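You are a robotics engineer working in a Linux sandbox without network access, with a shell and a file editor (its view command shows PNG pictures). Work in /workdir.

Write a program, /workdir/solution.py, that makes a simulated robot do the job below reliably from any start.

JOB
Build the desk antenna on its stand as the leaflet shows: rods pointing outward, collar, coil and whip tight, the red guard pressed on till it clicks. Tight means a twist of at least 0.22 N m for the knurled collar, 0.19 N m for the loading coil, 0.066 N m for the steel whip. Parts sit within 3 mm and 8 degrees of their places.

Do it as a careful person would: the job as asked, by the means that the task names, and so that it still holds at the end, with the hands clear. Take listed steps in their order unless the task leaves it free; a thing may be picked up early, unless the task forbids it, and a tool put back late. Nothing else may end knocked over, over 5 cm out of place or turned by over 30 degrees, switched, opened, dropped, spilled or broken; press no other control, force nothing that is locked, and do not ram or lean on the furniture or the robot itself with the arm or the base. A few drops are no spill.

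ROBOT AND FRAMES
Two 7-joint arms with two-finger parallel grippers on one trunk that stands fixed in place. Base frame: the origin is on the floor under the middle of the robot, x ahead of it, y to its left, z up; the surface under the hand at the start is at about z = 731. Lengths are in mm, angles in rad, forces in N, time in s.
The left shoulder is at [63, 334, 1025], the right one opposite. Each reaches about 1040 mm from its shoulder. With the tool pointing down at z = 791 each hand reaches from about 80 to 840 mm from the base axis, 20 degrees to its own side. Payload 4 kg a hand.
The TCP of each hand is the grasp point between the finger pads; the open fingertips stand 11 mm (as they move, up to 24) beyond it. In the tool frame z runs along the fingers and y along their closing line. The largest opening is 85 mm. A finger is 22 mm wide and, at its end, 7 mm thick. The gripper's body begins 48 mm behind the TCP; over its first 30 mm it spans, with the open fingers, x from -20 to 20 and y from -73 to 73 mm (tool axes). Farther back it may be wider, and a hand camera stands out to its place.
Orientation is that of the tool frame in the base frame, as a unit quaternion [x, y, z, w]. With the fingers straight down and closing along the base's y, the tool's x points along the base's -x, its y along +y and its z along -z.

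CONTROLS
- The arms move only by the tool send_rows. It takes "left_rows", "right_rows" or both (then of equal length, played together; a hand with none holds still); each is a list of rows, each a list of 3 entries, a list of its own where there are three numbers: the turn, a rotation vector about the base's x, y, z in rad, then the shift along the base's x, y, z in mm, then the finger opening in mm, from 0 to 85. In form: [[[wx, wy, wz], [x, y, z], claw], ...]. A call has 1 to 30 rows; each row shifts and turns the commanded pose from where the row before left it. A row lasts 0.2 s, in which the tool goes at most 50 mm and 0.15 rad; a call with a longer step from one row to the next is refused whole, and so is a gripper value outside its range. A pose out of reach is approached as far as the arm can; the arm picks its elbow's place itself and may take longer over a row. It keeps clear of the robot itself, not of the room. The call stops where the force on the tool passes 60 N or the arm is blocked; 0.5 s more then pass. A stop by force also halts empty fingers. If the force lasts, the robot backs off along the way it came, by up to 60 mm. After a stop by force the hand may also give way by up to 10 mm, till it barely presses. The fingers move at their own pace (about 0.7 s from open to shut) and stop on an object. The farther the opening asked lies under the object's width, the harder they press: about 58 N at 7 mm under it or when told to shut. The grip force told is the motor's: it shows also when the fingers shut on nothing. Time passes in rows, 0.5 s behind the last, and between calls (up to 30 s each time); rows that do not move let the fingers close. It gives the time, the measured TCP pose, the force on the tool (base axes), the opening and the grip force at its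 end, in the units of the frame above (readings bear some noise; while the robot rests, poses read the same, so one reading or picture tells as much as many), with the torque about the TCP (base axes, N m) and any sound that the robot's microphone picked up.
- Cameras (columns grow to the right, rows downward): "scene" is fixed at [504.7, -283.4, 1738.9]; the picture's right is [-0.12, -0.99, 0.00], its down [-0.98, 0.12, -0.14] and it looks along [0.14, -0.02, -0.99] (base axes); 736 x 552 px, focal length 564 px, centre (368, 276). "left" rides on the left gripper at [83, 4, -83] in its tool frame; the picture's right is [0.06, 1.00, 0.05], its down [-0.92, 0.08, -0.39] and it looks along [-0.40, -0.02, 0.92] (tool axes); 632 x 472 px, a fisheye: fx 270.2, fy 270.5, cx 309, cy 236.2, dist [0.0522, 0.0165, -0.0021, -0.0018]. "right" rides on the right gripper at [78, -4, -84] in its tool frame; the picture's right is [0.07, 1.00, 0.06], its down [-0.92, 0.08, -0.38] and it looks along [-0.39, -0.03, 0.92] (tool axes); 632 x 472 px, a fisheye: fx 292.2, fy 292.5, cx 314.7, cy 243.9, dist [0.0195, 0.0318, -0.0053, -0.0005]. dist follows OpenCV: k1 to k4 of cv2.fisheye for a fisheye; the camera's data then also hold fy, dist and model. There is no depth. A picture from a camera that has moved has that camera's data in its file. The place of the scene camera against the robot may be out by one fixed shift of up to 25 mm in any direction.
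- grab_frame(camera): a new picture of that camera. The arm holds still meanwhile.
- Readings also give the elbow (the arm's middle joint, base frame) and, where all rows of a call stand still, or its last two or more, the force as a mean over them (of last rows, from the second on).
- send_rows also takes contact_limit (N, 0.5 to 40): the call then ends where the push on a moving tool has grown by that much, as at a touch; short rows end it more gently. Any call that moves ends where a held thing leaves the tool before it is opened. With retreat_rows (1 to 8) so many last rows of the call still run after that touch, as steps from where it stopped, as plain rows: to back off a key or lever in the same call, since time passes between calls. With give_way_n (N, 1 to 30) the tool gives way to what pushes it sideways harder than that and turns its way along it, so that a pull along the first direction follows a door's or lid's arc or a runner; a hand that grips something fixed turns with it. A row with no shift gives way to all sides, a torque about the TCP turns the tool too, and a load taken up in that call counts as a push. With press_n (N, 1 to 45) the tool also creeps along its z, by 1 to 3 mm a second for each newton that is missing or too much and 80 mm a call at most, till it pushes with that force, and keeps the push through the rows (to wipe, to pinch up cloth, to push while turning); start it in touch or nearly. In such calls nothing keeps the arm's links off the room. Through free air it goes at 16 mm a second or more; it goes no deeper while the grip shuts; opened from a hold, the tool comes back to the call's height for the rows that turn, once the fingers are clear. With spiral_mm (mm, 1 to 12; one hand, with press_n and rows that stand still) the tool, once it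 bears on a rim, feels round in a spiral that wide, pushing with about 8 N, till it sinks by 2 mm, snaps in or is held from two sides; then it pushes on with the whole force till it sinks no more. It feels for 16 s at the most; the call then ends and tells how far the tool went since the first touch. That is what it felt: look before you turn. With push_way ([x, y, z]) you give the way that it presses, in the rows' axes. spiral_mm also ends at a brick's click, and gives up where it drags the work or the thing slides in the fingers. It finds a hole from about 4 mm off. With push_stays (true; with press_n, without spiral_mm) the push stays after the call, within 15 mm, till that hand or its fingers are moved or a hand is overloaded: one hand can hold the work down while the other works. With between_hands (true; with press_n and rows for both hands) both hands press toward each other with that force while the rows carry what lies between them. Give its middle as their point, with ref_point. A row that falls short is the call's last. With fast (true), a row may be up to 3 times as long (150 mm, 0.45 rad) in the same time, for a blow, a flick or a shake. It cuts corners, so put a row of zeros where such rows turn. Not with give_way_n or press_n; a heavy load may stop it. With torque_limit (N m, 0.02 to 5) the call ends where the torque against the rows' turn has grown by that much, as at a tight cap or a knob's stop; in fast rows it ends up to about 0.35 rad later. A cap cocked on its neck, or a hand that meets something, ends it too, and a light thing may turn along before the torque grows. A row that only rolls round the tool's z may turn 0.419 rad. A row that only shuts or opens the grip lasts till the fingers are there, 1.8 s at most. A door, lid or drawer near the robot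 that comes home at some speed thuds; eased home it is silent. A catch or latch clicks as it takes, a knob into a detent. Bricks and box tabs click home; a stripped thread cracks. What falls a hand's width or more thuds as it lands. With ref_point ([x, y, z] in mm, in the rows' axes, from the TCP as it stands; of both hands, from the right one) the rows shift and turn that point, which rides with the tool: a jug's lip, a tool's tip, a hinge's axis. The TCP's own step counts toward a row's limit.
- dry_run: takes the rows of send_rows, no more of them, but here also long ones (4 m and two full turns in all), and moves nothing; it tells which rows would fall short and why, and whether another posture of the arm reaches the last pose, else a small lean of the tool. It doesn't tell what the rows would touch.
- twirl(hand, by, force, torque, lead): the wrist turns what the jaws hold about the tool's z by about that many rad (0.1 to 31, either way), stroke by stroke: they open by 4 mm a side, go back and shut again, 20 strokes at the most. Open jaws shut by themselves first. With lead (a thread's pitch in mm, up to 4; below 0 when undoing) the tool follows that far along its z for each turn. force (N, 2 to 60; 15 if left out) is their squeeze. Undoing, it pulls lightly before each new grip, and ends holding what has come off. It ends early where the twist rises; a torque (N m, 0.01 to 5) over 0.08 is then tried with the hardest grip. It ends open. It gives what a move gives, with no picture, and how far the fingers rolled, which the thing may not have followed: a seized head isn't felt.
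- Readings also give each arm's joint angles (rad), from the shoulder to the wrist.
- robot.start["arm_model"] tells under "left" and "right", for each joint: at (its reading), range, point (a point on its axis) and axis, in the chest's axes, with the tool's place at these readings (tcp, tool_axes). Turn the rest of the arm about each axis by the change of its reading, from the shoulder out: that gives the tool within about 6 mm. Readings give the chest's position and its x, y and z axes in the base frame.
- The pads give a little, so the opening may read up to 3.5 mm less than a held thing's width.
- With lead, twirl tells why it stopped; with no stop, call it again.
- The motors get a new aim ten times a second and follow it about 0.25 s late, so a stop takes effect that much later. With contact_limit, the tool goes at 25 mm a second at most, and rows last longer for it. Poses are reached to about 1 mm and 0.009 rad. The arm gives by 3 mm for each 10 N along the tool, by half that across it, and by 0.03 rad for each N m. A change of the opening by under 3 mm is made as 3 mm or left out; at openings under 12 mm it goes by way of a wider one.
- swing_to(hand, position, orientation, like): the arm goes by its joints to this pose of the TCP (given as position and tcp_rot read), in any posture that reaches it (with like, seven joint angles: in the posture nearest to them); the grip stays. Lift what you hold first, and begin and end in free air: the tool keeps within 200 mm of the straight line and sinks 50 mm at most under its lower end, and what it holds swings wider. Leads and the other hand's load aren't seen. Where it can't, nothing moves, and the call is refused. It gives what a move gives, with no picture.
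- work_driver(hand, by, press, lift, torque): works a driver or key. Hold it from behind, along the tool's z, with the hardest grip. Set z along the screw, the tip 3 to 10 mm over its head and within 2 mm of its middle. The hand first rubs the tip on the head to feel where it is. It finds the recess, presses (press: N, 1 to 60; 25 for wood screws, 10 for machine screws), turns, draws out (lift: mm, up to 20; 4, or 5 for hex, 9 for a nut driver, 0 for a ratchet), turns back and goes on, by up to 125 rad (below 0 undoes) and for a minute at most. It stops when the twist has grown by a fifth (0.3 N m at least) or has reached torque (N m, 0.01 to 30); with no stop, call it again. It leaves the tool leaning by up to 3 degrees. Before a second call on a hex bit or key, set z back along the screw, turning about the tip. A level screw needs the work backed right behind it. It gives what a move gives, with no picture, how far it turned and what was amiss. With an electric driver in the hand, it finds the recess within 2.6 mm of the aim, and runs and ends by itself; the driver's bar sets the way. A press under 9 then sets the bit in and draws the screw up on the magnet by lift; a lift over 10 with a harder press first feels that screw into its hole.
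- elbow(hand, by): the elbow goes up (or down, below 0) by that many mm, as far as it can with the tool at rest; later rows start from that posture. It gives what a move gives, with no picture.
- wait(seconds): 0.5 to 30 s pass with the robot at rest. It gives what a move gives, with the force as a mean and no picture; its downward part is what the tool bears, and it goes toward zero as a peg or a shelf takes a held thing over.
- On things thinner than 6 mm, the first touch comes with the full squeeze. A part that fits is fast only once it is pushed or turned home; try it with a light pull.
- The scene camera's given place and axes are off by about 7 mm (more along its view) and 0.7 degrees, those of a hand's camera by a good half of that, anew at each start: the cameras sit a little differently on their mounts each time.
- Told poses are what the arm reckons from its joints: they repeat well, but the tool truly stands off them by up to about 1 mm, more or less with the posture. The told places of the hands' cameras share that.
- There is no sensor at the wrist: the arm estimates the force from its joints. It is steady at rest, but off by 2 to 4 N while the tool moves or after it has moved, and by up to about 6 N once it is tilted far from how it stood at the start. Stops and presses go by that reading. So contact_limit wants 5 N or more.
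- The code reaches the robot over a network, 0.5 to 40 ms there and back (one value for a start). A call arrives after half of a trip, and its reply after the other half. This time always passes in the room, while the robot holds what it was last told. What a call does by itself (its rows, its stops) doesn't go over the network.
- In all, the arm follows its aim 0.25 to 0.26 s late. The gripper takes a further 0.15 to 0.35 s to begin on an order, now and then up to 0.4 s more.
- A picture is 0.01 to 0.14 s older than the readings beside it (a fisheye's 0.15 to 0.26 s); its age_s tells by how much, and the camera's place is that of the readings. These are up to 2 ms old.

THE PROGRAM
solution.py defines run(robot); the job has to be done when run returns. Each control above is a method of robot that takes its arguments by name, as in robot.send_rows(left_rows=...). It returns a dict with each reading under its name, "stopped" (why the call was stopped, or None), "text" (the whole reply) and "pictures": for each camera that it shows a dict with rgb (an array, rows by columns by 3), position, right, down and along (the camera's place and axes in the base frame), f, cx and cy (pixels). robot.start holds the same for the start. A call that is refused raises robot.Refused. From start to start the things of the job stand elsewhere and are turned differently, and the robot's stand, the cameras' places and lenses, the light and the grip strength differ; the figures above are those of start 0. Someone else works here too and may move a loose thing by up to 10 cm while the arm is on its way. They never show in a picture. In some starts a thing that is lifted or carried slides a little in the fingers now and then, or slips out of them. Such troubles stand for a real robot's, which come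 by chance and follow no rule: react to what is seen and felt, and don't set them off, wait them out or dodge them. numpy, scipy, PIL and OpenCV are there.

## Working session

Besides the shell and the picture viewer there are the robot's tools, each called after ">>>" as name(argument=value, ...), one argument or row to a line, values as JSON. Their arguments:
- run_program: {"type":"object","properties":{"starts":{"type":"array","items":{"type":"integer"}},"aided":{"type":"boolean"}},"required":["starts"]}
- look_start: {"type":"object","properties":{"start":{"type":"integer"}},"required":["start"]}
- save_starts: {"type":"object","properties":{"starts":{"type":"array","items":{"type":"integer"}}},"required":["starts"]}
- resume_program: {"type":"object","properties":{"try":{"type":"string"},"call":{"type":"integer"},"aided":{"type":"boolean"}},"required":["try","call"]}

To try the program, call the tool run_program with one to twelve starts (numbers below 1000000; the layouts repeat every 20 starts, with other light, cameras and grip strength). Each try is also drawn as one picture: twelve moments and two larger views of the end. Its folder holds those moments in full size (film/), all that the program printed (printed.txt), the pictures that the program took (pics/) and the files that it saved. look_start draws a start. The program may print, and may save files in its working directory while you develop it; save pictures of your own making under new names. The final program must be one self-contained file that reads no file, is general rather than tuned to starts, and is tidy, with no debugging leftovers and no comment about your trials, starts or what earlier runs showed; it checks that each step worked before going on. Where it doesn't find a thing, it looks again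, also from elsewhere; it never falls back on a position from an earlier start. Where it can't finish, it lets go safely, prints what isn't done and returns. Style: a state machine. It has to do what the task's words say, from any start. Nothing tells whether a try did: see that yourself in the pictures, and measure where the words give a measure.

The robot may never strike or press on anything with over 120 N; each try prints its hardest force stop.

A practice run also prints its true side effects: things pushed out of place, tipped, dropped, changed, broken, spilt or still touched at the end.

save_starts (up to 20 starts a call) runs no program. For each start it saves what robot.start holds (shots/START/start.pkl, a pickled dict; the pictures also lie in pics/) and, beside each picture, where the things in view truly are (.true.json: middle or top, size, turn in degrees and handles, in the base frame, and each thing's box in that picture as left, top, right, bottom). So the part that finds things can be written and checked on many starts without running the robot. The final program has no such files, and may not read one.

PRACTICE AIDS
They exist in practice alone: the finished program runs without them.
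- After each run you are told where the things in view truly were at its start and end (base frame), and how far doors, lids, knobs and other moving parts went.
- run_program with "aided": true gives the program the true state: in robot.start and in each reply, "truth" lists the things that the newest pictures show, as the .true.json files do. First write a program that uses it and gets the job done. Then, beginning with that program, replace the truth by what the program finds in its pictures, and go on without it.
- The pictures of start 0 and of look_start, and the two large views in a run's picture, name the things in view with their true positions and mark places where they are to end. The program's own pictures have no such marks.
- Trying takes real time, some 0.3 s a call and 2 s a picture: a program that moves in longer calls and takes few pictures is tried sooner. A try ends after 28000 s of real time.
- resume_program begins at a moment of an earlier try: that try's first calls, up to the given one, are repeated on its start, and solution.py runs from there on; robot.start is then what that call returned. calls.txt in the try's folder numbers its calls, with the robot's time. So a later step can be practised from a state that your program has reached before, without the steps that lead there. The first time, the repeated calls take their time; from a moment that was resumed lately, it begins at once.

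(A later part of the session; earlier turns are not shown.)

```bash
cd /workdir && cat src/e_find.py src/d_sight.py
```

```text
# ---------------------------------------------------------------- finding things

def match(thing, views, share=0.6):
    """The pictures' mean agreement with a thing; near pictures count more."""
    scores = [(view.agreement(thing, share=share), length(view.camera.p - thing.pose.p) ** -2) for view in views]
    scores = [(score[0], weight) for score, weight in scores if score is not None]
    return sum(s * w for s, w in scores) / sum(w for _, w in scores) if scores else 0.0


def nearest_views(views, point, count):
    showing = [view for view in views if sample(view.clear, view.project(point[None]))[0]]
    return sorted(showing, key=lambda view: length(view.camera.p - point))[:count]


def ring_response(rgb, radius):
    x, y = np.meshgrid(*[np.arange(-radius - 3, radius + 4, dtype=np.float32)] * 2)
    ring = np.exp(-((np.hypot(x, y) - radius) / 1.2) ** 2) / (x * x + y * y + 1e-3) / (4 * math.pi * radius)
    grain = grain_of(rgb)
    return cv2.filter2D(grain[..., 0], -1, ring * (x * x - y * y)) + cv2.filter2D(grain[..., 1], -1, ring * 2 * x * y)


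def blobs(kind, view, allowed, count):
    """Pixels where a blob of a kind's colour and size shows over an allowed place."""
    bench = view.bench
    cell = kind.size * bench.scale / 7
    x, y = np.meshgrid(*(np.arange(low - 100, high + 100, cell, np.float32) for low, high in (BENCH_X, BENCH_Y)))
    points = np.dstack([x, y, np.full(x.shape, bench.table + kind.height * bench.scale)])
    steep = unit(view.camera.p - points)[..., 2] > 0.6
    if not steep.any():
        return np.zeros((0, 2))
    window = np.ix_(steep.any(1), steep.any(0))
    points = points[window]
    pixels = view.project(points)
    rgb, clear = sample(view.rgb, pixels), (sample(view.clear, pixels) * steep[window]).astype(np.float32)
    colour = likeness(kind.colour, rgb).astype(np.float32) * clear
    inner, outer = (cv2.GaussianBlur(colour, (0, 0), sigma) / (cv2.GaussianBlur(clear, (0, 0), sigma) + 1e-3)
                    for sigma in (4, 8))
    response = inner - outer if kind.colour in (*HUES, 'steel') else ring_response(rgb, 7) * inner
    peaks = (response == cv2.dilate(response, np.ones((9, 9)))) & (response > 0.04) & (clear > 0)
    peaks[peaks] = allowed(points[peaks])
    return pixels[peaks][np.argsort(-response[peaks])[:count]]


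def resting(kind, up, yaw, bench):
    """The pose of a thing that lies at the base frame's axis with its side 'up' on top."""
    R = turn(yaw * EZ) @ (turn(math.pi * EY) if up[2] < -0.9 else turn_onto(up, EZ))
    return Pose((bench.table - bench.scale * (kind.shape.hull @ R[2]).min()) * EZ, R)


def yaws(kind, up):
    if abs(up[2]) > 0.9 and kind.folds == 0:
        return [0.0]
    reach = np.linalg.norm(np.cross(kind.shape.hull - kind.height * EZ, up), axis=1).max()
    period = 2 * math.pi / (kind.folds if abs(up[2]) > 0.9 else 1)
    return np.linspace(0, period, 2 * math.ceil(period / min(0.3, 5 / reach) / 2), endpoint=False)


def guesses(kind, view, pixel, ups, height=0.0, count=2):
    """The resting poses that explain a blob best, on the table or higher up with their middle at a height."""
    bench, scored = view.bench, []
    spread = (5 + 0.2 * kind.size) * view.focal[0] / length(view.on_level(pixel, bench.table) - view.camera.p)
    shifts = np.dstack(np.meshgrid(*[np.linspace(-spread, spread, 11)] * 2)).reshape(-1, 2)
    for up in ups:
        for yaw in yaws(kind, up):
            pose = resting(kind, up, yaw, bench)
            middle = pose(kind.height * bench.scale * EZ)
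            z = max(middle[2], height)
            scores = view.agreement(Thing(kind, pose.shifted(view.on_level(pixel, z) - middle)), shifts)
            if scores is not None:
                place = view.on_level(pixel + shifts[scores.argmax()], z)
                scored.append((scores.max(), Thing(kind, pose.shifted(place - middle))))
    return sorted(scored, key=lambda pair: -pair[0])[:count]


def middle_of(thing, bench):
    return thing.pose(thing.kind.height * bench.scale * EZ)


def detect(kind, views, ups, allowed, count=5):
    """Things of a kind that rest on the table, with their matches, the best first."""
    bench, found = views[0].bench, []
    seeds = [(view, pixel, view.on_level(pixel, bench.table + kind.height * bench.scale))
             for view in views for pixel in blobs(kind, view, allowed, count)]
    tried = []
    for view, pixel, place in sorted(seeds, key=lambda seed: length(seed[2] - seed[0].camera.p)):
        if sum(length(place - other) < 4 + kind.size / 2 for other in tried) >= 2:
            continue
        near = nearest_views(views, place, 4)
        for score, thing in guesses(kind, view, pixel, ups):
            tried.append(place)
            if score > 0.15:
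                fit(thing, near, ON_TABLE, (4, 2.5, 1.5))
                found.append((match(thing, near) * (1 if len(near) > 1 else 0.7), thing))
    return distinct(found, bench)


def reversed_copy(thing, bench):
    """A lying thing turned end for end about the middle of its body."""
    return Thing(thing.kind, thing.pose.turned(turn(math.pi * thing.pose.R[:, 0]), middle_of(thing, bench)))


def outline_match(thing, views):
    """How well the red in the pictures fills the outline of a convex thing."""
    scores = []
    for view in views:
        outline = view.project(thing.pose(thing.kind.shape.hull * view.bench.scale))
        corner = outline.min(0) - 5
        columns, rows = (4 * (outline.max(0) + 5 - corner)).astype(int)
        inside = cv2.fillConvexPoly(np.zeros((rows, columns), np.uint8),
                                    cv2.convexHull(np.round(4 * (outline - corner)).astype(np.int32)), 1)
        rgb = sample(view.rgb, corner + np.dstack(np.meshgrid(np.arange(columns), np.arange(rows))) / 4)
        redness = (rgb[..., 0] - rgb[..., 1]) / (rgb[..., 0] + 20)
        scores.append(np.corrcoef(inside.ravel(), redness.ravel())[0, 1])
    return float(np.mean(scores))


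def stud_match(thing, views):
    """How rough the picture that sees the coil most from its side is where the stud should be."""
    view = min(views, key=lambda view: abs(unit(view.eye(thing) - 48 * EZ)[2]))
    stud = thing.pose(COIL.shape.skin[COIL.shape.skin[:, 2] > 47] * view.bench.scale)
    return float(np.linalg.norm(sample(view.grain, view.project(stud)), axis=1).mean()) + 2 * match(thing, views)


def boss_match(thing, views):
    """How well the pictures show the collar's top as flat, and a step on its underside."""
    score = match(thing, views)
    for view in views:
        facing = unit(view.eye(thing) - COLLAR.shape.middle)[2]
        face = Cone.ring(9, 1.2)[:, None] * np.linspace(7.5, 11, 8)[:, None] + (14 if facing > 0 else 1) * EZ
        shade = np.log(sample(view.rgb, view.project(thing.pose(face * view.bench.scale))).sum(2) + 1)
        if view.agreement(thing, share=0.85) is not None:
            score += facing ** 3 * (0.09 - np.ptp(ndimage.uniform_filter1d(shade, 5, 0, mode='wrap'), axis=1).mean())
    return score


def evidence(thing, views):
    """Like the match, but each further edge that shows counts for the thing."""
    return (match(thing, views) - SEEN) * sum(len(view.edges(thing)[0]) for view in views)


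def fit_over_table(thing, views, freedoms, reaches=COARSE):
    """A fit that does not leave the thing sunk in the table."""
    bench = views[0].bench
    sunk = bench.table - fit(thing, views, freedoms, reaches).pose(thing.kind.shape.hull * bench.scale)[:, 2].min()
    return fit(Thing(thing.kind, thing.pose.shifted(sunk * EZ)), views, ON_TABLE, FINE) if sunk > 2.5 else thing


def orient(thing, views, freedoms):
    """Fits a round part both ways round, and keeps the way that the pictures show."""
    both = [fit_over_table(one, views, freedoms) for one in (reversed_copy(thing, views[0].bench), thing)]
    judges = {HUB: evidence, COLLAR: boss_match}
    if abs(thing.pose.R[2, 2]) < 0.7:
        judges = {HUB: evidence, GUARD: outline_match, COIL: stud_match}
    thing.pose = max(both, key=lambda one: judges.get(one.kind, match)(one, views)).pose


def rests(kind):
    """The sides of a thing that may be on top."""
    if kind in (HUB, DISC, COLLAR, GUARD):
        return [EZ, EX, -EZ]
    return {FULL_HOLDER: [EZ], ROD: [EZ, EY, -EY, -EZ, EX]}.get(kind, [EZ, EX])


def detect_anywhere(kind, views, known):
    """Things of a kind in any pose, from blobs of the first picture that the others show too, but for known things."""
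    view, bench, found = views[0], views[0].bench, []
    alike = [thing for thing in known if thing.kind.colour == kind.colour or {thing.kind, kind} < {SLEEVE, COIL, GUARD}]
    pixels = [blobs(kind, one.without(alike), lambda points: points[:, 0] > 0, 6) for one in views]
    for pixel in pixels[0]:
        points = np.array([view.on_level(pixel, bench.table + height) for height in range(3, 220, 3)])
        misses = [np.linalg.norm(other.project(points)[:, None] - theirs, axis=2).min(1)
                  for other, theirs in zip(views[1:], pixels[1:]) if len(theirs)]
        support = sum(np.exp(-(miss / (3 + 0.3 * kind.size)) ** 2) for miss in misses) - (points[:, 2] - bench.table) / 700
        if support.max() < 0.3:
            continue
        point = points[support.argmax()]
        for score, thing in guesses(kind, view, pixel, rests(kind), point[2], 3):
            if score > 0.12:
                found.append((match(fit(thing, views, ANYHOW, (5, 3, 2)), views), thing))
    return [pair for pair in distinct(found + [(1.0, thing) for thing in alike], bench) if pair[1] not in alike]


def settle_pose(thing, views):
    """Finds a part's pose in close pictures, and returns the match."""
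    bench, kind = views[0].bench, thing.kind
    middle = middle_of(thing, bench)
    options = [Thing(kind, thing.pose)]
    options += [one for view in views for _, one in guesses(kind, view, view.project(middle), rests(kind), middle[2])]
    best = max((fit_over_table(one, views, ANYHOW, (10, 7, *COARSE[1:])) for one in options), key=lambda one: match(one, views))
    if kind not in (ROD, WHIP) and (len(rests(kind)) > 2 or best.pose.R[2, 2] < 0.7):
        orient(best, views, ANYHOW)
    if kind.folds == 0 and abs(best.pose.R[2, 2]) < 0.99:
        best.pose = best.pose * Pose(np.zeros(3), turn(bearing(best.pose.R[2]) * EZ))
    up = max([EX, EY, EZ, -EX, -EY, -EZ], key=lambda side: side @ best.pose.R[2])
    if angle_between(up, best.pose.R[2]) < 8 * DEG:
        flat = Thing(kind, best.pose.turned(turn_onto(best.pose.R @ up, EZ), middle_of(best, bench)))
        above = flat.pose(kind.shape.hull * bench.scale)[:, 2].min() - bench.table
        flat.pose = flat.pose.shifted(-above * (above < 3) * EZ)
        fit(flat, views, ON_TABLE if above < 3 else UPRIGHT, FINE)
        best = flat if match(flat, views) > 0.88 * match(best, views) else best
    thing.pose = best.pose
    return match(thing, views)


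def find_stand(views):
    """The stand, with a first measure of the table's height and the kit's size; None if it is not there."""
    bench, best = views[0].bench, (0.8 * SEEN, None, Bench())
    seeds = [(length(view.on_level(pixel, bench.table) - view.camera.p), view.on_level(pixel, bench.table + STAND.height))
             for view in views for pixel in blobs(STAND, view, lambda points: within_bench(points[:, 0], points[:, 1]), 2)]
    places = distinct([(-far, Thing(STAND, Pose(place - STAND.height * EZ))) for far, place in seeds], bench)
    for _, stand in places:
        vars(bench).update(vars(Bench()))
        near = nearest_views(views, stand.pose.p, 5)
        if len(near) > 1:
            calibrate(bench, [stand], near, (14, 10, 7, 4, 3), mount=False)
            if 0.85 < bench.scale < 1.15 and match(stand, near) > best[0]:
                best = match(stand, near), stand, copy.copy(bench)
    vars(bench).update(vars(best[2]))
    return best[1]


def square_up(stand, views):
    """Finds how the square on the post is turned."""
    near = nearest_views(views, stand.pose(84 * EZ), 8)
    options = [Thing(STAND, Pose(stand.pose.p, turn(yaw * DEG * EZ))) for yaw in range(0, 90, 6)]
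    stand.pose = fit(max(options, key=lambda one: match(one, near)), near, ON_TABLE, (2, 1.5, 1.5)).pose


def distinct(found, bench):
    kept = []
    for score, thing in sorted(found, key=lambda pair: -pair[0]):
        if all(length(middle_of(thing, bench) - middle_of(other, bench)) > thing.kind.size for _, other in kept):
            kept.append((score, thing))
    return kept


# ---------------------------------------------------------------- pictures

TABLE_GREY = 160.0                      # pictures are balanced so that the table has this grey
BENCH_X, BENCH_Y = (250, 960), (-1050, 170)


def within_bench(x, y):
    return (x > BENCH_X[0]) & (x < BENCH_X[1]) & (y > BENCH_Y[0]) & (y < BENCH_Y[1])


def fingertip(opening):
    """How far the fingertips stand beyond the TCP."""
    return 24 - 57 * (1 - math.sqrt(1 - ((opening / 2 - 6) / 57) ** 2))


def finger_boxes(opening):
    tip, half = fingertip(opening), opening / 2
    for side in (-1, 1):
        yield Box([-11, side * half, tip - 38], [11, side * (half + 7.5), tip])
        yield Box([-11, side * half, tip - 38], [11, side * (half + 14), tip - 7])
        yield Box([-19, side * half, tip - 52], [19, side * (half + 32), tip - 34])


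@dataclass
class Bench:
    """What has to be measured before anything can be placed."""
    mount: Pose = Pose(np.zeros(3))     # the camera's true pose against its told one
    table: float = 735.0
    scale: float = 1.0


def sample(image, pixels):
    """An image's values between its pixels, for any array of them."""
    count = pixels.size // 2
    grid = np.zeros((count // 256 + 1, 256, 2), np.float32)
    grid.reshape(-1, 2)[:count] = pixels.reshape(-1, 2)
    values = cv2.remap(image, grid, None, cv2.INTER_LINEAR, borderMode=cv2.BORDER_REPLICATE)
    return values.reshape(-1, *image.shape[2:])[:count].reshape(pixels.shape[:-1] + image.shape[2:])


def grain_of(rgb):
    """The direction of a picture's edges as a doubled angle, of length 0 (none) to 1 (sharp)."""
    soft = cv2.GaussianBlur(rgb, (0, 0), 0.6)
    dx, dy = (cv2.Sobel(soft, cv2.CV_32F, i, 1 - i, scale=1 / 8) for i in (1, 0))
    doubled = np.dstack([(dx * dx - dy * dy).sum(2), 2 * (dx * dy).sum(2)])
    power = (dx * dx + dy * dy).sum(2)
    return doubled / (0.5 * power + 0.5 * cv2.dilate(power, np.ones((3, 3))) + 60)[..., None]


class View:
    """A picture of the hand's fisheye camera."""

    def __init__(self, picture, tool, opening, bench):
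        self.told = Pose(np.array(picture['position'], float),
                         np.array([picture['right'], picture['down'], picture['along']], float).T)
        self.tool, self.opening, self.bench = tool, opening, bench
        self.focal = np.array([picture['f'], picture['fy']])
        self.centre = np.array([picture['cx'], picture['cy']])
        self.bend = np.r_[np.array(picture['dist'])[::-1], 1.0]
        self.rgb = np.asarray(picture['rgb'], np.float32)
        self.masked_for = None
        black = np.linalg.norm(np.argwhere(self.rgb[:100].max(-1) < 6)[:, ::-1] - self.centre, axis=1)
        self.lens_radius = int(np.percentile(np.r_[black[black > 290], 340], 2))
        self.rgb *= TABLE_GREY / self.table_colour()

    def table_colour(self):
        pixels = np.argwhere(self.clear[::8, ::8])[:, ::-1] * 8
        x, y, _ = self.on_level(pixels, self.bench.table).T
        colours = self.rgb[pixels[:, 1], pixels[:, 0]]
        inside = within_bench(x, y)
        colours = colours[inside] if inside.sum() > 100 else colours
        brightness = colours.sum(1)
        return np.median(colours[brightness > 0.6 * np.percentile(brightness, 70)], 0) + 1e-3

    def on_level(self, pixels, z):
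        rays, origin = self.rays(pixels), self.camera.p
        return origin + rays * (z - origin[2]) / np.minimum(rays[..., 2:], -1e-3)

    @property
    def camera(self):
        return self.told * self.bench.mount

    def project(self, points):
        camera = self.camera
        v = (points - camera.p) @ camera.R
        r = np.hypot(v[..., 0], v[..., 1]) + 1e-9
        angle = np.minimum(np.arctan2(r, v[..., 2]), 1.6)
        return self.centre + self.focal * v[..., :2] * (angle * np.polyval(self.bend, angle ** 2) / r)[..., None]

    def rays(self, pixels):
        v = (pixels - self.centre) / self.focal
        r = np.linalg.norm(v, axis=-1, keepdims=True) + 1e-9
        table = np.linspace(0, 1.6, 200)
        angle = np.interp(r, table * np.polyval(self.bend, table ** 2), table)
        return np.concatenate([v / r * np.sin(angle), np.cos(angle)], -1) @ self.camera.R.T

    @property
    def clear(self):
        """1 where the room shows, 0 on the fingers and beyond the lens's circle."""
        if self.masked_for is not self.bench.mount:
            self.masked_for = self.bench.mount
            mask = np.zeros(self.rgb.shape[:2], np.uint8)
            cv2.circle(mask, tuple(map(int, self.centre)), self.lens_radius, 1, -1)
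            for box in (*finger_boxes(self.opening), Box([-20, -75, -75], [20, 0, -48]), Box([-20, 0, -75], [20, 75, -48])):
                outline = self.project(self.tool(np.vstack([joined(box.creases(6))[0], box.lattice((), 1)])))
                cv2.fillConvexPoly(mask, cv2.convexHull(outline.astype(np.int32)), 0)
            self.mask = cv2.erode(mask, np.ones((9, 9), np.uint8), borderValue=0)
        return self.mask

    def without(self, things):
        """The same picture with some things blanked out, as they hide what is behind them."""
        mask = self.clear.copy()
        for thing in things:
            for solid in thing.kind.shape.solids:
                outline = self.project(thing.pose(joined(solid.skin(4))[0] * self.bench.scale))
                outline = cv2.convexHull(np.round(outline).astype(np.int32))
                cv2.fillConvexPoly(mask, outline, 0)
                cv2.polylines(mask, [outline], True, 0, 5)
        other = copy.copy(self)
        other.mask = mask
        return other

    def eye(self, thing):
        """The camera's place in the frame of a thing's model."""
        return thing.pose.inverse()(self.camera.p) / self.bench.scale

    def edges(self, thing):
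        """A thing's visible edges: points in the room, their pixels, and the normals there."""
        points, along = thing.kind.shape.edges(self.eye(thing))
        points = thing.pose(points * self.bench.scale)
        pixels = self.project(points)
        tangents = self.project(points + 0.1 * along @ thing.pose.R.T) - pixels
        keep = sample(self.clear, pixels) > 0
        return points[keep], pixels[keep], unit(tangents[keep])[:, ::-1] * [1, -1]

    def contrast(self, pixels, normals, offsets):
        """The strength of the picture's edges across the normals, at offsets along them."""
        spots = pixels[:, None] + normals[:, None] * offsets[:, None]
        across, beside = 0.6 * normals[:, None], normals[:, None, ::-1] * [1, -1]
        ahead = sum(sample(self.rgb, spots + across + k * beside) for k in (-1, 0, 1)) / 3
        behind = sum(sample(self.rgb, spots - across + k * beside) for k in (-1, 0, 1)) / 3
        return np.linalg.norm(ahead - behind, axis=-1)

    def nearest_edges(self, pixels, normals, reach):
        """Offsets along the normals to the picture's edges, and how much each counts."""
        offsets = np.arange(-math.ceil(2 * reach) - 1, math.ceil(2 * reach) + 2) / 2
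        strength = self.contrast(pixels, normals, offsets)
        before, here, after = strength[:, :-2], strength[:, 1:-1], strength[:, 2:]
        merit = (here >= before) * (here > after) * here ** 0.7 * np.exp(-(offsets[1:-1] / reach) ** 2)
        best = np.arange(len(pixels)), merit.argmax(1)
        a, b, c = before[best], here[best], after[best]
        offset = offsets[1:-1][best[1]] + np.clip(0.25 * (c - a) / (2 * b - a - c + 1e-6), -0.5, 0.5)
        return offset, (merit[best] > 0) * b ** 2 / (b ** 2 + 25 ** 2)

    @cached_property
    def grain(self):
        return grain_of(self.rgb)

    @cached_property
    def bare(self):
        """1 where the picture shows the bare table: the wide, smooth, grey area."""
        shade = np.log(cv2.GaussianBlur(self.rgb, (0, 0), 1.0) + 12)
        slope = np.sqrt(sum((cv2.Sobel(shade, cv2.CV_32F, i, 1 - i, scale=1 / 8) ** 2).mean(2) for i in (0, 1)))
        plain = (np.ptp(shade, axis=2) < 0.14) & (self.rgb.max(2) > 0.55 * TABLE_GREY) & (self.clear > 0)
        smooth = cv2.erode((plain & (slope < 0.022)).astype(np.uint8), np.ones((5, 5), np.uint8))
        count, labels = cv2.connectedComponents(smooth, connectivity=4)
        pixels = np.argwhere(smooth[::4, ::4]) * 4
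        x, y, _ = self.on_level(pixels[:, ::-1], self.bench.table).T
        areas = 16 * np.bincount(labels[tuple(pixels[within_bench(x, y)].T)], minlength=count)
        return cv2.dilate((areas > 9000)[labels].astype(np.uint8), np.ones((5, 5), np.uint8))

    def agreement(self, thing, shifts=np.zeros((1, 2)), share=0.6):
        """How well the picture shows the thing, for each shift in pixels; None if less than a share of it is in view."""
        shape, eye = thing.kind.shape, self.eye(thing)
        if sample(self.clear, self.project(thing.pose(shape.skin[::9] * self.bench.scale))).mean() < share:
            return None
        _, pixels, normals = self.edges(thing)
        if len(pixels) < 8:
            return None
        doubled = np.stack([normals[:, 0] ** 2 - normals[:, 1] ** 2, 2 * normals[:, 0] * normals[:, 1]], 1)
        score = np.maximum((sample(self.grain, pixels + shifts[:, None]) * doubled).sum(2).mean(1), 0)
        points, colours = shape.faces(eye)
        pixels = self.project(thing.pose(points * self.bench.scale))
        clear = sample(self.clear, pixels) > 0
        for colour in set(colours[clear]):
            chosen = clear & (colours == colour)
            seen = sample(self.rgb, pixels[chosen] + shifts[:, None])
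            score *= (likeness(colour, seen).mean(1) + 0.02) ** (0.7 * chosen.sum() / clear.sum())
        return score


def ramp(value, zero, one):
    return np.clip((value - zero) / (one - zero), 0, 1)


HUES = {'yellow': (78, 25), 'copper': (45, 30), 'wound': (36, 40), 'red': (8, 45), 'blue': (-140, 50)}


def likeness(colour, rgb):
    """How far balanced pixels are of a named colour, from 0 to 1."""
    red, green, blue = np.moveaxis(np.log(rgb + 12), -1, 0)
    chroma, value = np.hypot(red - green, green - blue), rgb.max(-1) / TABLE_GREY
    if colour in HUES:
        hue, spread = HUES[colour]
        off = wrap(np.arctan2(green - blue, red - green) - hue * DEG) / (spread * DEG)
        return ramp(chroma, 0.15, 0.45) * np.exp(-off ** 4)
    shade = {'black': ramp(value, 0.75, 0.5), 'grey': ramp(value, 0.25, 0.45) * ramp(value, 1.05, 0.8),
             'pale': ramp(value, 0.4, 1.0), 'steel': ramp(red - blue + ramp(value, 1.2, 3), 0.02, 0.08) * ramp(value, 0.3, 0.55)}
    return ramp(chroma, 0.4, 0.2) * shade[colour]


# ---------------------------------------------------------------- fitting models to pictures

ON_TABLE = np.eye(6)[[0, 1, 5]]     # freedoms as rows of shift and turn
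UPRIGHT = np.eye(6)[[0, 1, 2, 5]]
ANYHOW = np.eye(6)
SPINNING = np.eye(6)[[5]]
COARSE, FINE = (8, 5, 3, 2, 1.5), (3, 2, 1.5)


def edge_terms(view, thing, reach):
    """Edge points, the pixels that each moves by per mm, the pixels it should move by, and weights."""
    points, pixels, normals = view.edges(thing)
    if len(points) < 8:
        return None
    offsets, weights = view.nearest_edges(pixels, normals, reach)
    rates = np.stack([((view.project(points + 0.05 * e) - pixels) * normals).sum(1) / 0.05 for e in np.eye(3)], 1)
    return points, rates, offsets, weights


def robust_step(jacobian, offsets, weights, reach, stiffness):
    step = np.zeros(jacobian.shape[1])
    for width in np.geomspace(reach, max(0.2 * reach, 0.45), 5):
        w = weights / (1 + ((offsets - jacobian @ step) / width) ** 2) ** 2
        step = np.linalg.solve((jacobian.T * w) @ jacobian + np.diag(stiffness), (jacobian.T * w) @ offsets)
    return step


def twist_rates(points, rates, about):
    return np.hstack([rates, np.cross(points - about, rates)])


def moved(pose, twist, about):
    return pose.turned(turn(twist[3:]), about).shifted(twist[:3])


def fit_together(things, sights, freedoms, reaches, about=None):
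    """Moves things as one body, within some freedoms, till their edges lie on those of their pictures."""
    stiffness = 0.1 + 30 * np.linalg.norm(freedoms[:, 3:], axis=1)
    for reach in reaches:
        terms = [edge_terms(view, thing, reach) for thing, views in zip(things, sights) for view in views]
        if any(terms):
            points, rates, offsets, weights = joined(filter(None, terms))
            pivot = points.mean(0) if about is None else about
            step = robust_step(twist_rates(points, rates, pivot) @ freedoms.T, offsets, weights, reach, stiffness)
            for thing in things:
                thing.pose = moved(thing.pose, step @ freedoms, pivot)


def fit(thing, views, freedoms, reaches=COARSE, about=None):
    fit_together([thing], [views], freedoms, reaches, about)
    return thing


def calibrate(bench, things, views, reaches, mount=True):
    """Fits the camera's mounting, the table's height, the kit's size and the things' places together."""
    stiffness = np.r_[[0.2] * 3, [2e4] * 3, 0.1, 1e3, np.tile([0.1, 0.1, 30], len(things))]
    stiffness[:6] += 0 if mount else 1e12
    for reach in reaches:
        blocks = [(np.zeros((1, len(stiffness))), np.zeros(1), np.zeros(1))]
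        for view in views:
            camera = view.camera
            for i, thing in enumerate(things):
                terms = edge_terms(view, thing, reach)
                if terms:
                    points, rates, offsets, weights = terms
                    rows = np.zeros((len(points), len(stiffness)))
                    rows[:, :6] = -twist_rates(points, rates, camera.p) @ np.kron(np.eye(2), camera.R)
                    rows[:, 6] = rates[:, 2]
                    rows[:, 7] = (rates * (points - thing.pose.p)).sum(1) / bench.scale
                    rows[:, 7] += rates[:, 2] * (thing.pose.p[2] - bench.table) / bench.scale
                    rows[:, 8 + 3 * i:11 + 3 * i] = twist_rates(points, rates, thing.pose.p) @ ON_TABLE.T
                    blocks.append((rows, offsets, weights))
        step = robust_step(*joined(blocks), reach, stiffness)
        for thing, own in zip(things, step[8:].reshape(-1, 3)):
            rise = step[6] + step[7] * (thing.pose.p[2] - bench.table) / bench.scale
            thing.pose = moved(thing.pose, own @ ON_TABLE, thing.pose.p).shifted(rise * EZ)
        bench.mount = bench.mount * Pose(step[:3], turn(step[3:6]))
        bench.table += step[6]
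        bench.scale += step[7]
```

```bash
cd /workdir && cat src/a_head.py src/c_kit.py; cat fr.py t79.py t81.py crop.py
```

```text
"""Builds the desk antenna on its stand.

The right hand finds, fetches and mounts the parts; the left one holds the stand down while they are screwed tight.
The parts are found by fitting solid models to pictures of the hand camera, whose mounting is first calibrated on
the stand. A part that cannot be mounted as it lies is first stood up or put in a roomier place, and the stand is
slid a little where the hands could not work at it otherwise. A part that gets lost is searched for.

Lengths are in mm, and angles in rad unless they are multiplied by DEG.
"""
import contextlib
import copy
import itertools
import math
from dataclasses import dataclass, field, replace
from enum import Enum
from functools import cached_property

import cv2
import numpy as np
from scipy import ndimage
from scipy.spatial import cKDTree
from scipy.spatial.transform import Rotation

DEG = math.pi / 180
EX, EY, EZ = np.eye(3)


# ---------------------------------------------------------------- geometry

def turn(vector):
    """Rotation matrix of a rotation vector."""
    return cv2.Rodrigues(np.asarray(vector, float))[0]


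def turn_vector(matrix):
    return Rotation.from_matrix(matrix).as_rotvec()


def unit(v):
    return v / (np.linalg.norm(v, axis=-1, keepdims=True) + 1e-12)


def length(v):
    return float(np.linalg.norm(v))


def thinned(points, spacing):
    return points[np.unique(np.round(points / spacing), axis=0, return_index=True)[1]]


def wrap(angle, period=2 * math.pi):
    return (angle + period / 2) % period - period / 2


def level(angle):
    """Horizontal unit vector."""
    return np.array([math.cos(angle), math.sin(angle), 0.0])


def bearing(v):
    return math.atan2(v[1], v[0])


def angle_between(a, b):
    return math.atan2(length(np.cross(a, b)), float(a @ b))


def turn_onto(a, b):
    """The smallest rotation that takes direction a to direction b."""
    return turn(unit(np.cross(a, b)) * angle_between(a, b))


@dataclass(frozen=True, eq=False)
class Pose:
    p: np.ndarray
    R: np.ndarray = field(default_factory=lambda: np.eye(3))

    def __call__(self, points):
        return np.asarray(points) @ self.R.T + self.p

    def __mul__(self, other):
        return Pose(self(other.p), self.R @ other.R)

    def inverse(self):
        return Pose(-self.p @ self.R, self.R.T)

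    def shifted(self, by):
        return Pose(self.p + by, self.R)

    def turned(self, matrix, about):
        return Pose(about + matrix @ (self.p - about), matrix @ self.R)



# ---------------------------------------------------------------- the kit

ALONG_ROD = Pose(21.0 * EZ, turn(90 * DEG * EY))
SOCKETS = [21.5 * level(i * 90 * DEG) for i in range(4)]


def centred_box(x, y, z0, z1, colour=None, at=np.zeros(3), sharp=True):
    return Box(at + [-x / 2, -y / 2, z0], at + [x / 2, y / 2, z1], colour, sharp)


@dataclass(frozen=True, eq=False)
class Kind:
    name: str
    folds: int              # how many turns about its axis look the same; 0 for a round thing
    colour: str             # the blob that it makes in a picture: its colour,
    height: float           # the height of its middle
    size: float             # and its radius
    shape: Shape


STAND = Kind('stand', 4, 'black', 20, 60, Shape(
    [Cone(0, 19, 60, colour='black'), Cone(19, 22, 60, 57, 'black', rims=(1,)), Cone(22, 76, 11, rims=(1,)),
     centred_box(14.5, 14.5, 76, 92), Cone(92, 131, 4.8, rims=()), Cone(131, 161.5, 2.8, rims=(1,))], step=3.0))
SLEEVE = Kind('sleeve', 0, 'copper', 28, 20, Shape(
    [Cone(0, 52, 15.5, colour='copper')], [Cone(0, 50.5, 11.7), Cone(50.5, 52, 11.7, 13.4, rims=(1,))]))
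HUB = Kind('hub', 4, 'blue', 11, 27, Shape(
    [centred_box(64, 20.8, 0, 18, 'blue'), centred_box(20.8, 64, 0, 18, 'blue'),
     centred_box(28, 28, 0, 18, 'blue', sharp=False)],
    [centred_box(15.2, 15.2, 0, 18), *(centred_box(15, 15, 4, 17.2, at=at) for at in SOCKETS),
     *(centred_box(18, 18, 17.2, 18, at=at, sharp=False) for at in SOCKETS)]))
ROD = Kind('rod', 1, 'yellow', 15, 11, Shape(
    [centred_box(14, 14, 0, 26, 'yellow'), Cone(7, 16, 3.3, colour='yellow', rims=(1,), frame=ALONG_ROD),
     Cone(16, 88.5, 1.6, rims=(), frame=ALONG_ROD), Cone(88.5, 98.3, 2.5, colour='black', frame=ALONG_ROD)]))
DISC = Kind('disc', 0, 'pale', 8, 27, Shape(
    [Cone(0, 7.8, 27, colour='pale'), Cone(7.8, 14, 12.8, colour='pale')], [Cone(0, 14, 5.3)]))
COLLAR = Kind('collar', 0, 'yellow', 9, 15, Shape(
    [Cone(0, 3.6, 8.5, colour='yellow', rims=(0,)), Cone(3.6, 14, 14.7, colour='yellow')], [Cone(0, 14, 5.3)]))
INSULATOR = Kind('insulator', 0, 'pale', 15, 12, Shape(
    [Cone(0, 18, 12, colour='pale')], [Cone(0, 16.7, 3.5), Cone(16.7, 18, 3.5, 5, rims=())]))
COIL = Kind('coil', 0, 'wound', 22, 15, Shape(
    [Cone(0, 8, 13, colour='black', rims=(0,)), Cone(8, 36, 13, colour='wound', rims=()),
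     Cone(36, 41, 13, colour='black', rims=(1,)), Cone(41, 44, 13, 8.5, 'black', rims=(1,)),
     Cone(44, 51, 2.5, rims=(1,))], [Cone(0, 10, 3.5, rims=(0,))], step=1.4))
WHIP = Kind('whip', 0, 'steel', 17, 11, Shape(
    [Cone(0, 30, 8), Cone(30, 36, 8, 2.3, rims=()), Cone(36, 92, 2.3, rims=(1,))]))
HOLDER = Kind('whip holder', 0, 'grey', 6, 24, Shape(
    [Cone(0, 6, 24, colour='grey'), Cone(6, 19, 11, colour='grey')]))
WHIP_IN_HOLDER = Pose(6.0 * EZ)
FULL_HOLDER = Kind('whip in its holder', 0, 'grey', 6, 24, Shape(
    [*HOLDER.shape.solids, *(Cone(*s.z, *s.r, rims=s.rims, frame=WHIP_IN_HOLDER) for s in WHIP.shape.solids)]))
GUARD = Kind('guard', 0, 'red', 9, 9, Shape(
    [Cone(0, 15.3, 7, colour='red', rims=(0,)), Cone(15.3, 18, 7, 4.2, 'red', rims=(1,))],
    [Cone(0, 10, 2.8, rims=(0,))], step=1.0))


@dataclass(eq=False)
class Thing:
    kind: Kind
    pose: Pose

# pictures of a run of the final program
from dev import *
import json
class Final:
    def __init__(s,run):
        s.run=run; st=pickle.load(open(f"shots/{run.split('start')[1]}/start.pkl",'rb')); p=st['pictures']['right']
        s.mount=s.cam(p).inverse()*Pose(np.array(st['right_position']),Rotation.from_quat(st['right_tcp_rot']).as_matrix())
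        s.nums=sorted(int(f.split('/')[-1].split('_')[0]) for f in glob.glob(f'runs/{run}/pics/*_right.png'))[1:]; s.start=st
    @staticmethod
    def cam(p): return Pose(np.array(p['position'],float),np.array([p['right'],p['down'],p['along']],float).T)
    def view(s,n,bench,opening=85):
        f=f'runs/{s.run}/pics/{n:03d}_right'; p=json.load(open(f+'.json')); p['rgb']=cv2.imread(f+'.png')[...,::-1]
        return View(p,s.cam(p)*s.mount,opening,bench)
    def found(s):
        f=f'v/found_{s.run}.pkl'
        if not os.path.exists(f):
            class R: start=s.start
            B=Builder(R()); B.views=[s.view(n,B.bench) for n in s.nums[:7]]; B.stand=find_stand(B.views)
            B.views+=[s.view(n,B.bench,0) for n in s.nums[7:14]]; calibrate(B.bench,[B.stand],B.views,(12,9,6,4,3)); square_up(B.stand,B.views); B.find(); b=B.bench
            pickle.dump(((b.mount.p,b.mount.R,b.table,b.scale),[(t.kind.name,t.pose.p,t.pose.R) for t in B.room.things]),open(f,'wb'))
        (p,R,z,k),th=pickle.load(open(f,'rb'))
        return Bench(Pose(p,R),z,k),[Thing(KINDS[k],Pose(p,R)) for k,p,R in th]
from fr import *
F=Final('032_start157'); b,things=F.found()
rod=min(things,key=lambda t:length(t.pose.p-[589,-538,743])); others=[t for t in things if t is not rod]
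print(F.nums[22:34])
for ns in ((143,140),(148,143,140)):
    V=[F.view(n,b) for n in ns]; print('old',match(rod,V))
    for s,t in detect_anywhere(ROD,V,others)[:2]:
        print(ns,round(s,2),t.pose.p,t.pose.R[2]); W=[F.view(n,b) for n in (152,156,160)]
        s=settle_pose(t,W); print('  ->',round(s,2),t.pose.p,t.pose.R[2])
        for roll in range(0,360,45):
            o=Thing(ROD,t.pose.turned(turn(roll*DEG*t.pose.R[:,0]),t.pose(21*b.scale*EZ))); o=fit_over_table(o,W,ANYHOW); print('     ',roll,round(match(o,W),2),o.pose.p,o.pose.R[2])
for n in (237,266,295,324,329,333,343,348): v=F.view(n,b); print(n,v.tool.p,v.tool.R[:,2])
from fr import *
import prod
n=sys.argv[1]
F=Final('032_start'+n); b,things=F.found(); print(b.table,b.scale,F.nums[12:19])
g=[t for t in things if t.kind is GUARD][0]; print(g.pose.p,g.pose.R[:,2])
k=min(F.nums[14:16],key=lambda k:length(F.view(k,b).camera.p-g.pose.p)); v=F.view(k,b)
both=[fit_over_table(one,[v],ON_TABLE) for one in (reversed_copy(g,b),Thing(GUARD,g.pose))]
for o in both: print(k,o.pose.p,o.pose.R[:,2],'outline',outline_match(o,[v]),'match',match(o,[v]),'eye',unit(v.eye(o)))
ims=[overlay(v,[o],middle_of(o,b),18,280) for o in both]+[overlay(v,[],middle_of(o,b),18,280)]
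if n=='140':
    orient(g,[v],ON_TABLE); fit(g,[F.view(801,b,31)],ON_TABLE,(5,3,2,1.5)); w=F.view(807,b,14.3)
    class R: start=F.start
    B=Builder(R()); B.bench=b; B.part=g; B.hold=g.pose.inverse()*w.tool; Y=B.hold.R[:,1]; B.hold=B.hold.shifted(-Y*(Y@(B.hold.p-9*EZ)))
    class A: tool=w.tool
    B.arm=A; B.note_hold(w); ims=[]
    for k in (807,811,821):
        w=F.view(k,b,14.3); A.tool=w.tool; h=B.held_pose().p; B.update_hold(w); print(k,'above',h[2]-b.table-278*b.scale,'change',B.held_pose().p-h)
        ims.append(overlay(w,[Thing(GUARD,w.tool*B.looks_held)],B.held_pose()(9*EZ),18,280))
sheet(f'v/o{n}.png',ims,3)
if n=='140':
    y=w.tool.R[:,1]; dp=np.cross(y,EZ); dp*=np.sign(dp@w.tool.R[:,2]); M=np.array([dp,y])
    print('lean',length(lean_of(w.tool))/DEG,'held',B.held_pose().p,M@(B.held_pose().p-[606.3,-17.2,0]))
    for off in (0,-1,1,2):
        st=Pose(np.array([606.3,-17.2,b.table])+off*dp,turn(159*DEG*EZ)); B.stand=Thing(STAND,st); B.mounted=[]
        for s in STEPS[:-1]: B.mounted.append(Thing(s.kind,B.seats(s)[0]))
        w=F.view(811,b,14.3); A.tool=w.tool; print(off,B.locate_stand(w),M@(B.stand.pose.p-[606.3,-17.2,0]))
    cv2.imwrite('v/o.png',whole(w,[B.stand,*B.mounted],2)[:640,300:940,::-1])
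# crop.py run from to x y z half [size] : crops of the program's pictures about a point
from dev import *
import json
run,a,b=sys.argv[1],int(sys.argv[2]),int(sys.argv[3]); P=np.array(list(map(float,sys.argv[4:7]))); half=float(sys.argv[7]); size=int(sys.argv[8]) if sys.argv[8:] else 200
def jview(f,bench=None):
    p=json.load(open(f[:-4]+'.json')); p['rgb']=cv2.imread(f)[...,::-1]
    return View(p,Pose(np.array([0,0,5000.])),85,bench or Bench())
if __name__=='__main__':
    ims=[]
    for f in sorted(glob.glob(f'runs/{run}/pics/*_right.png'),key=lambda f:int(f.split('/')[-1].split('_')[0])):
        n=int(f.split('/')[-1].split('_')[0])
        if a<=n<=b:
            v=jview(f); c=v.project(P)
            if length(c-v.centre)<290 and 20<c[1]<450 and length(v.camera.p-P)<400:
                im=overlay(v,[],P,half,size); cv2.putText(im,str(n),(3,14),0,0.5,(255,255,0),1); ims.append(im)
    print(len(ims)); sheet('v/o.png',ims,1400//size)
```

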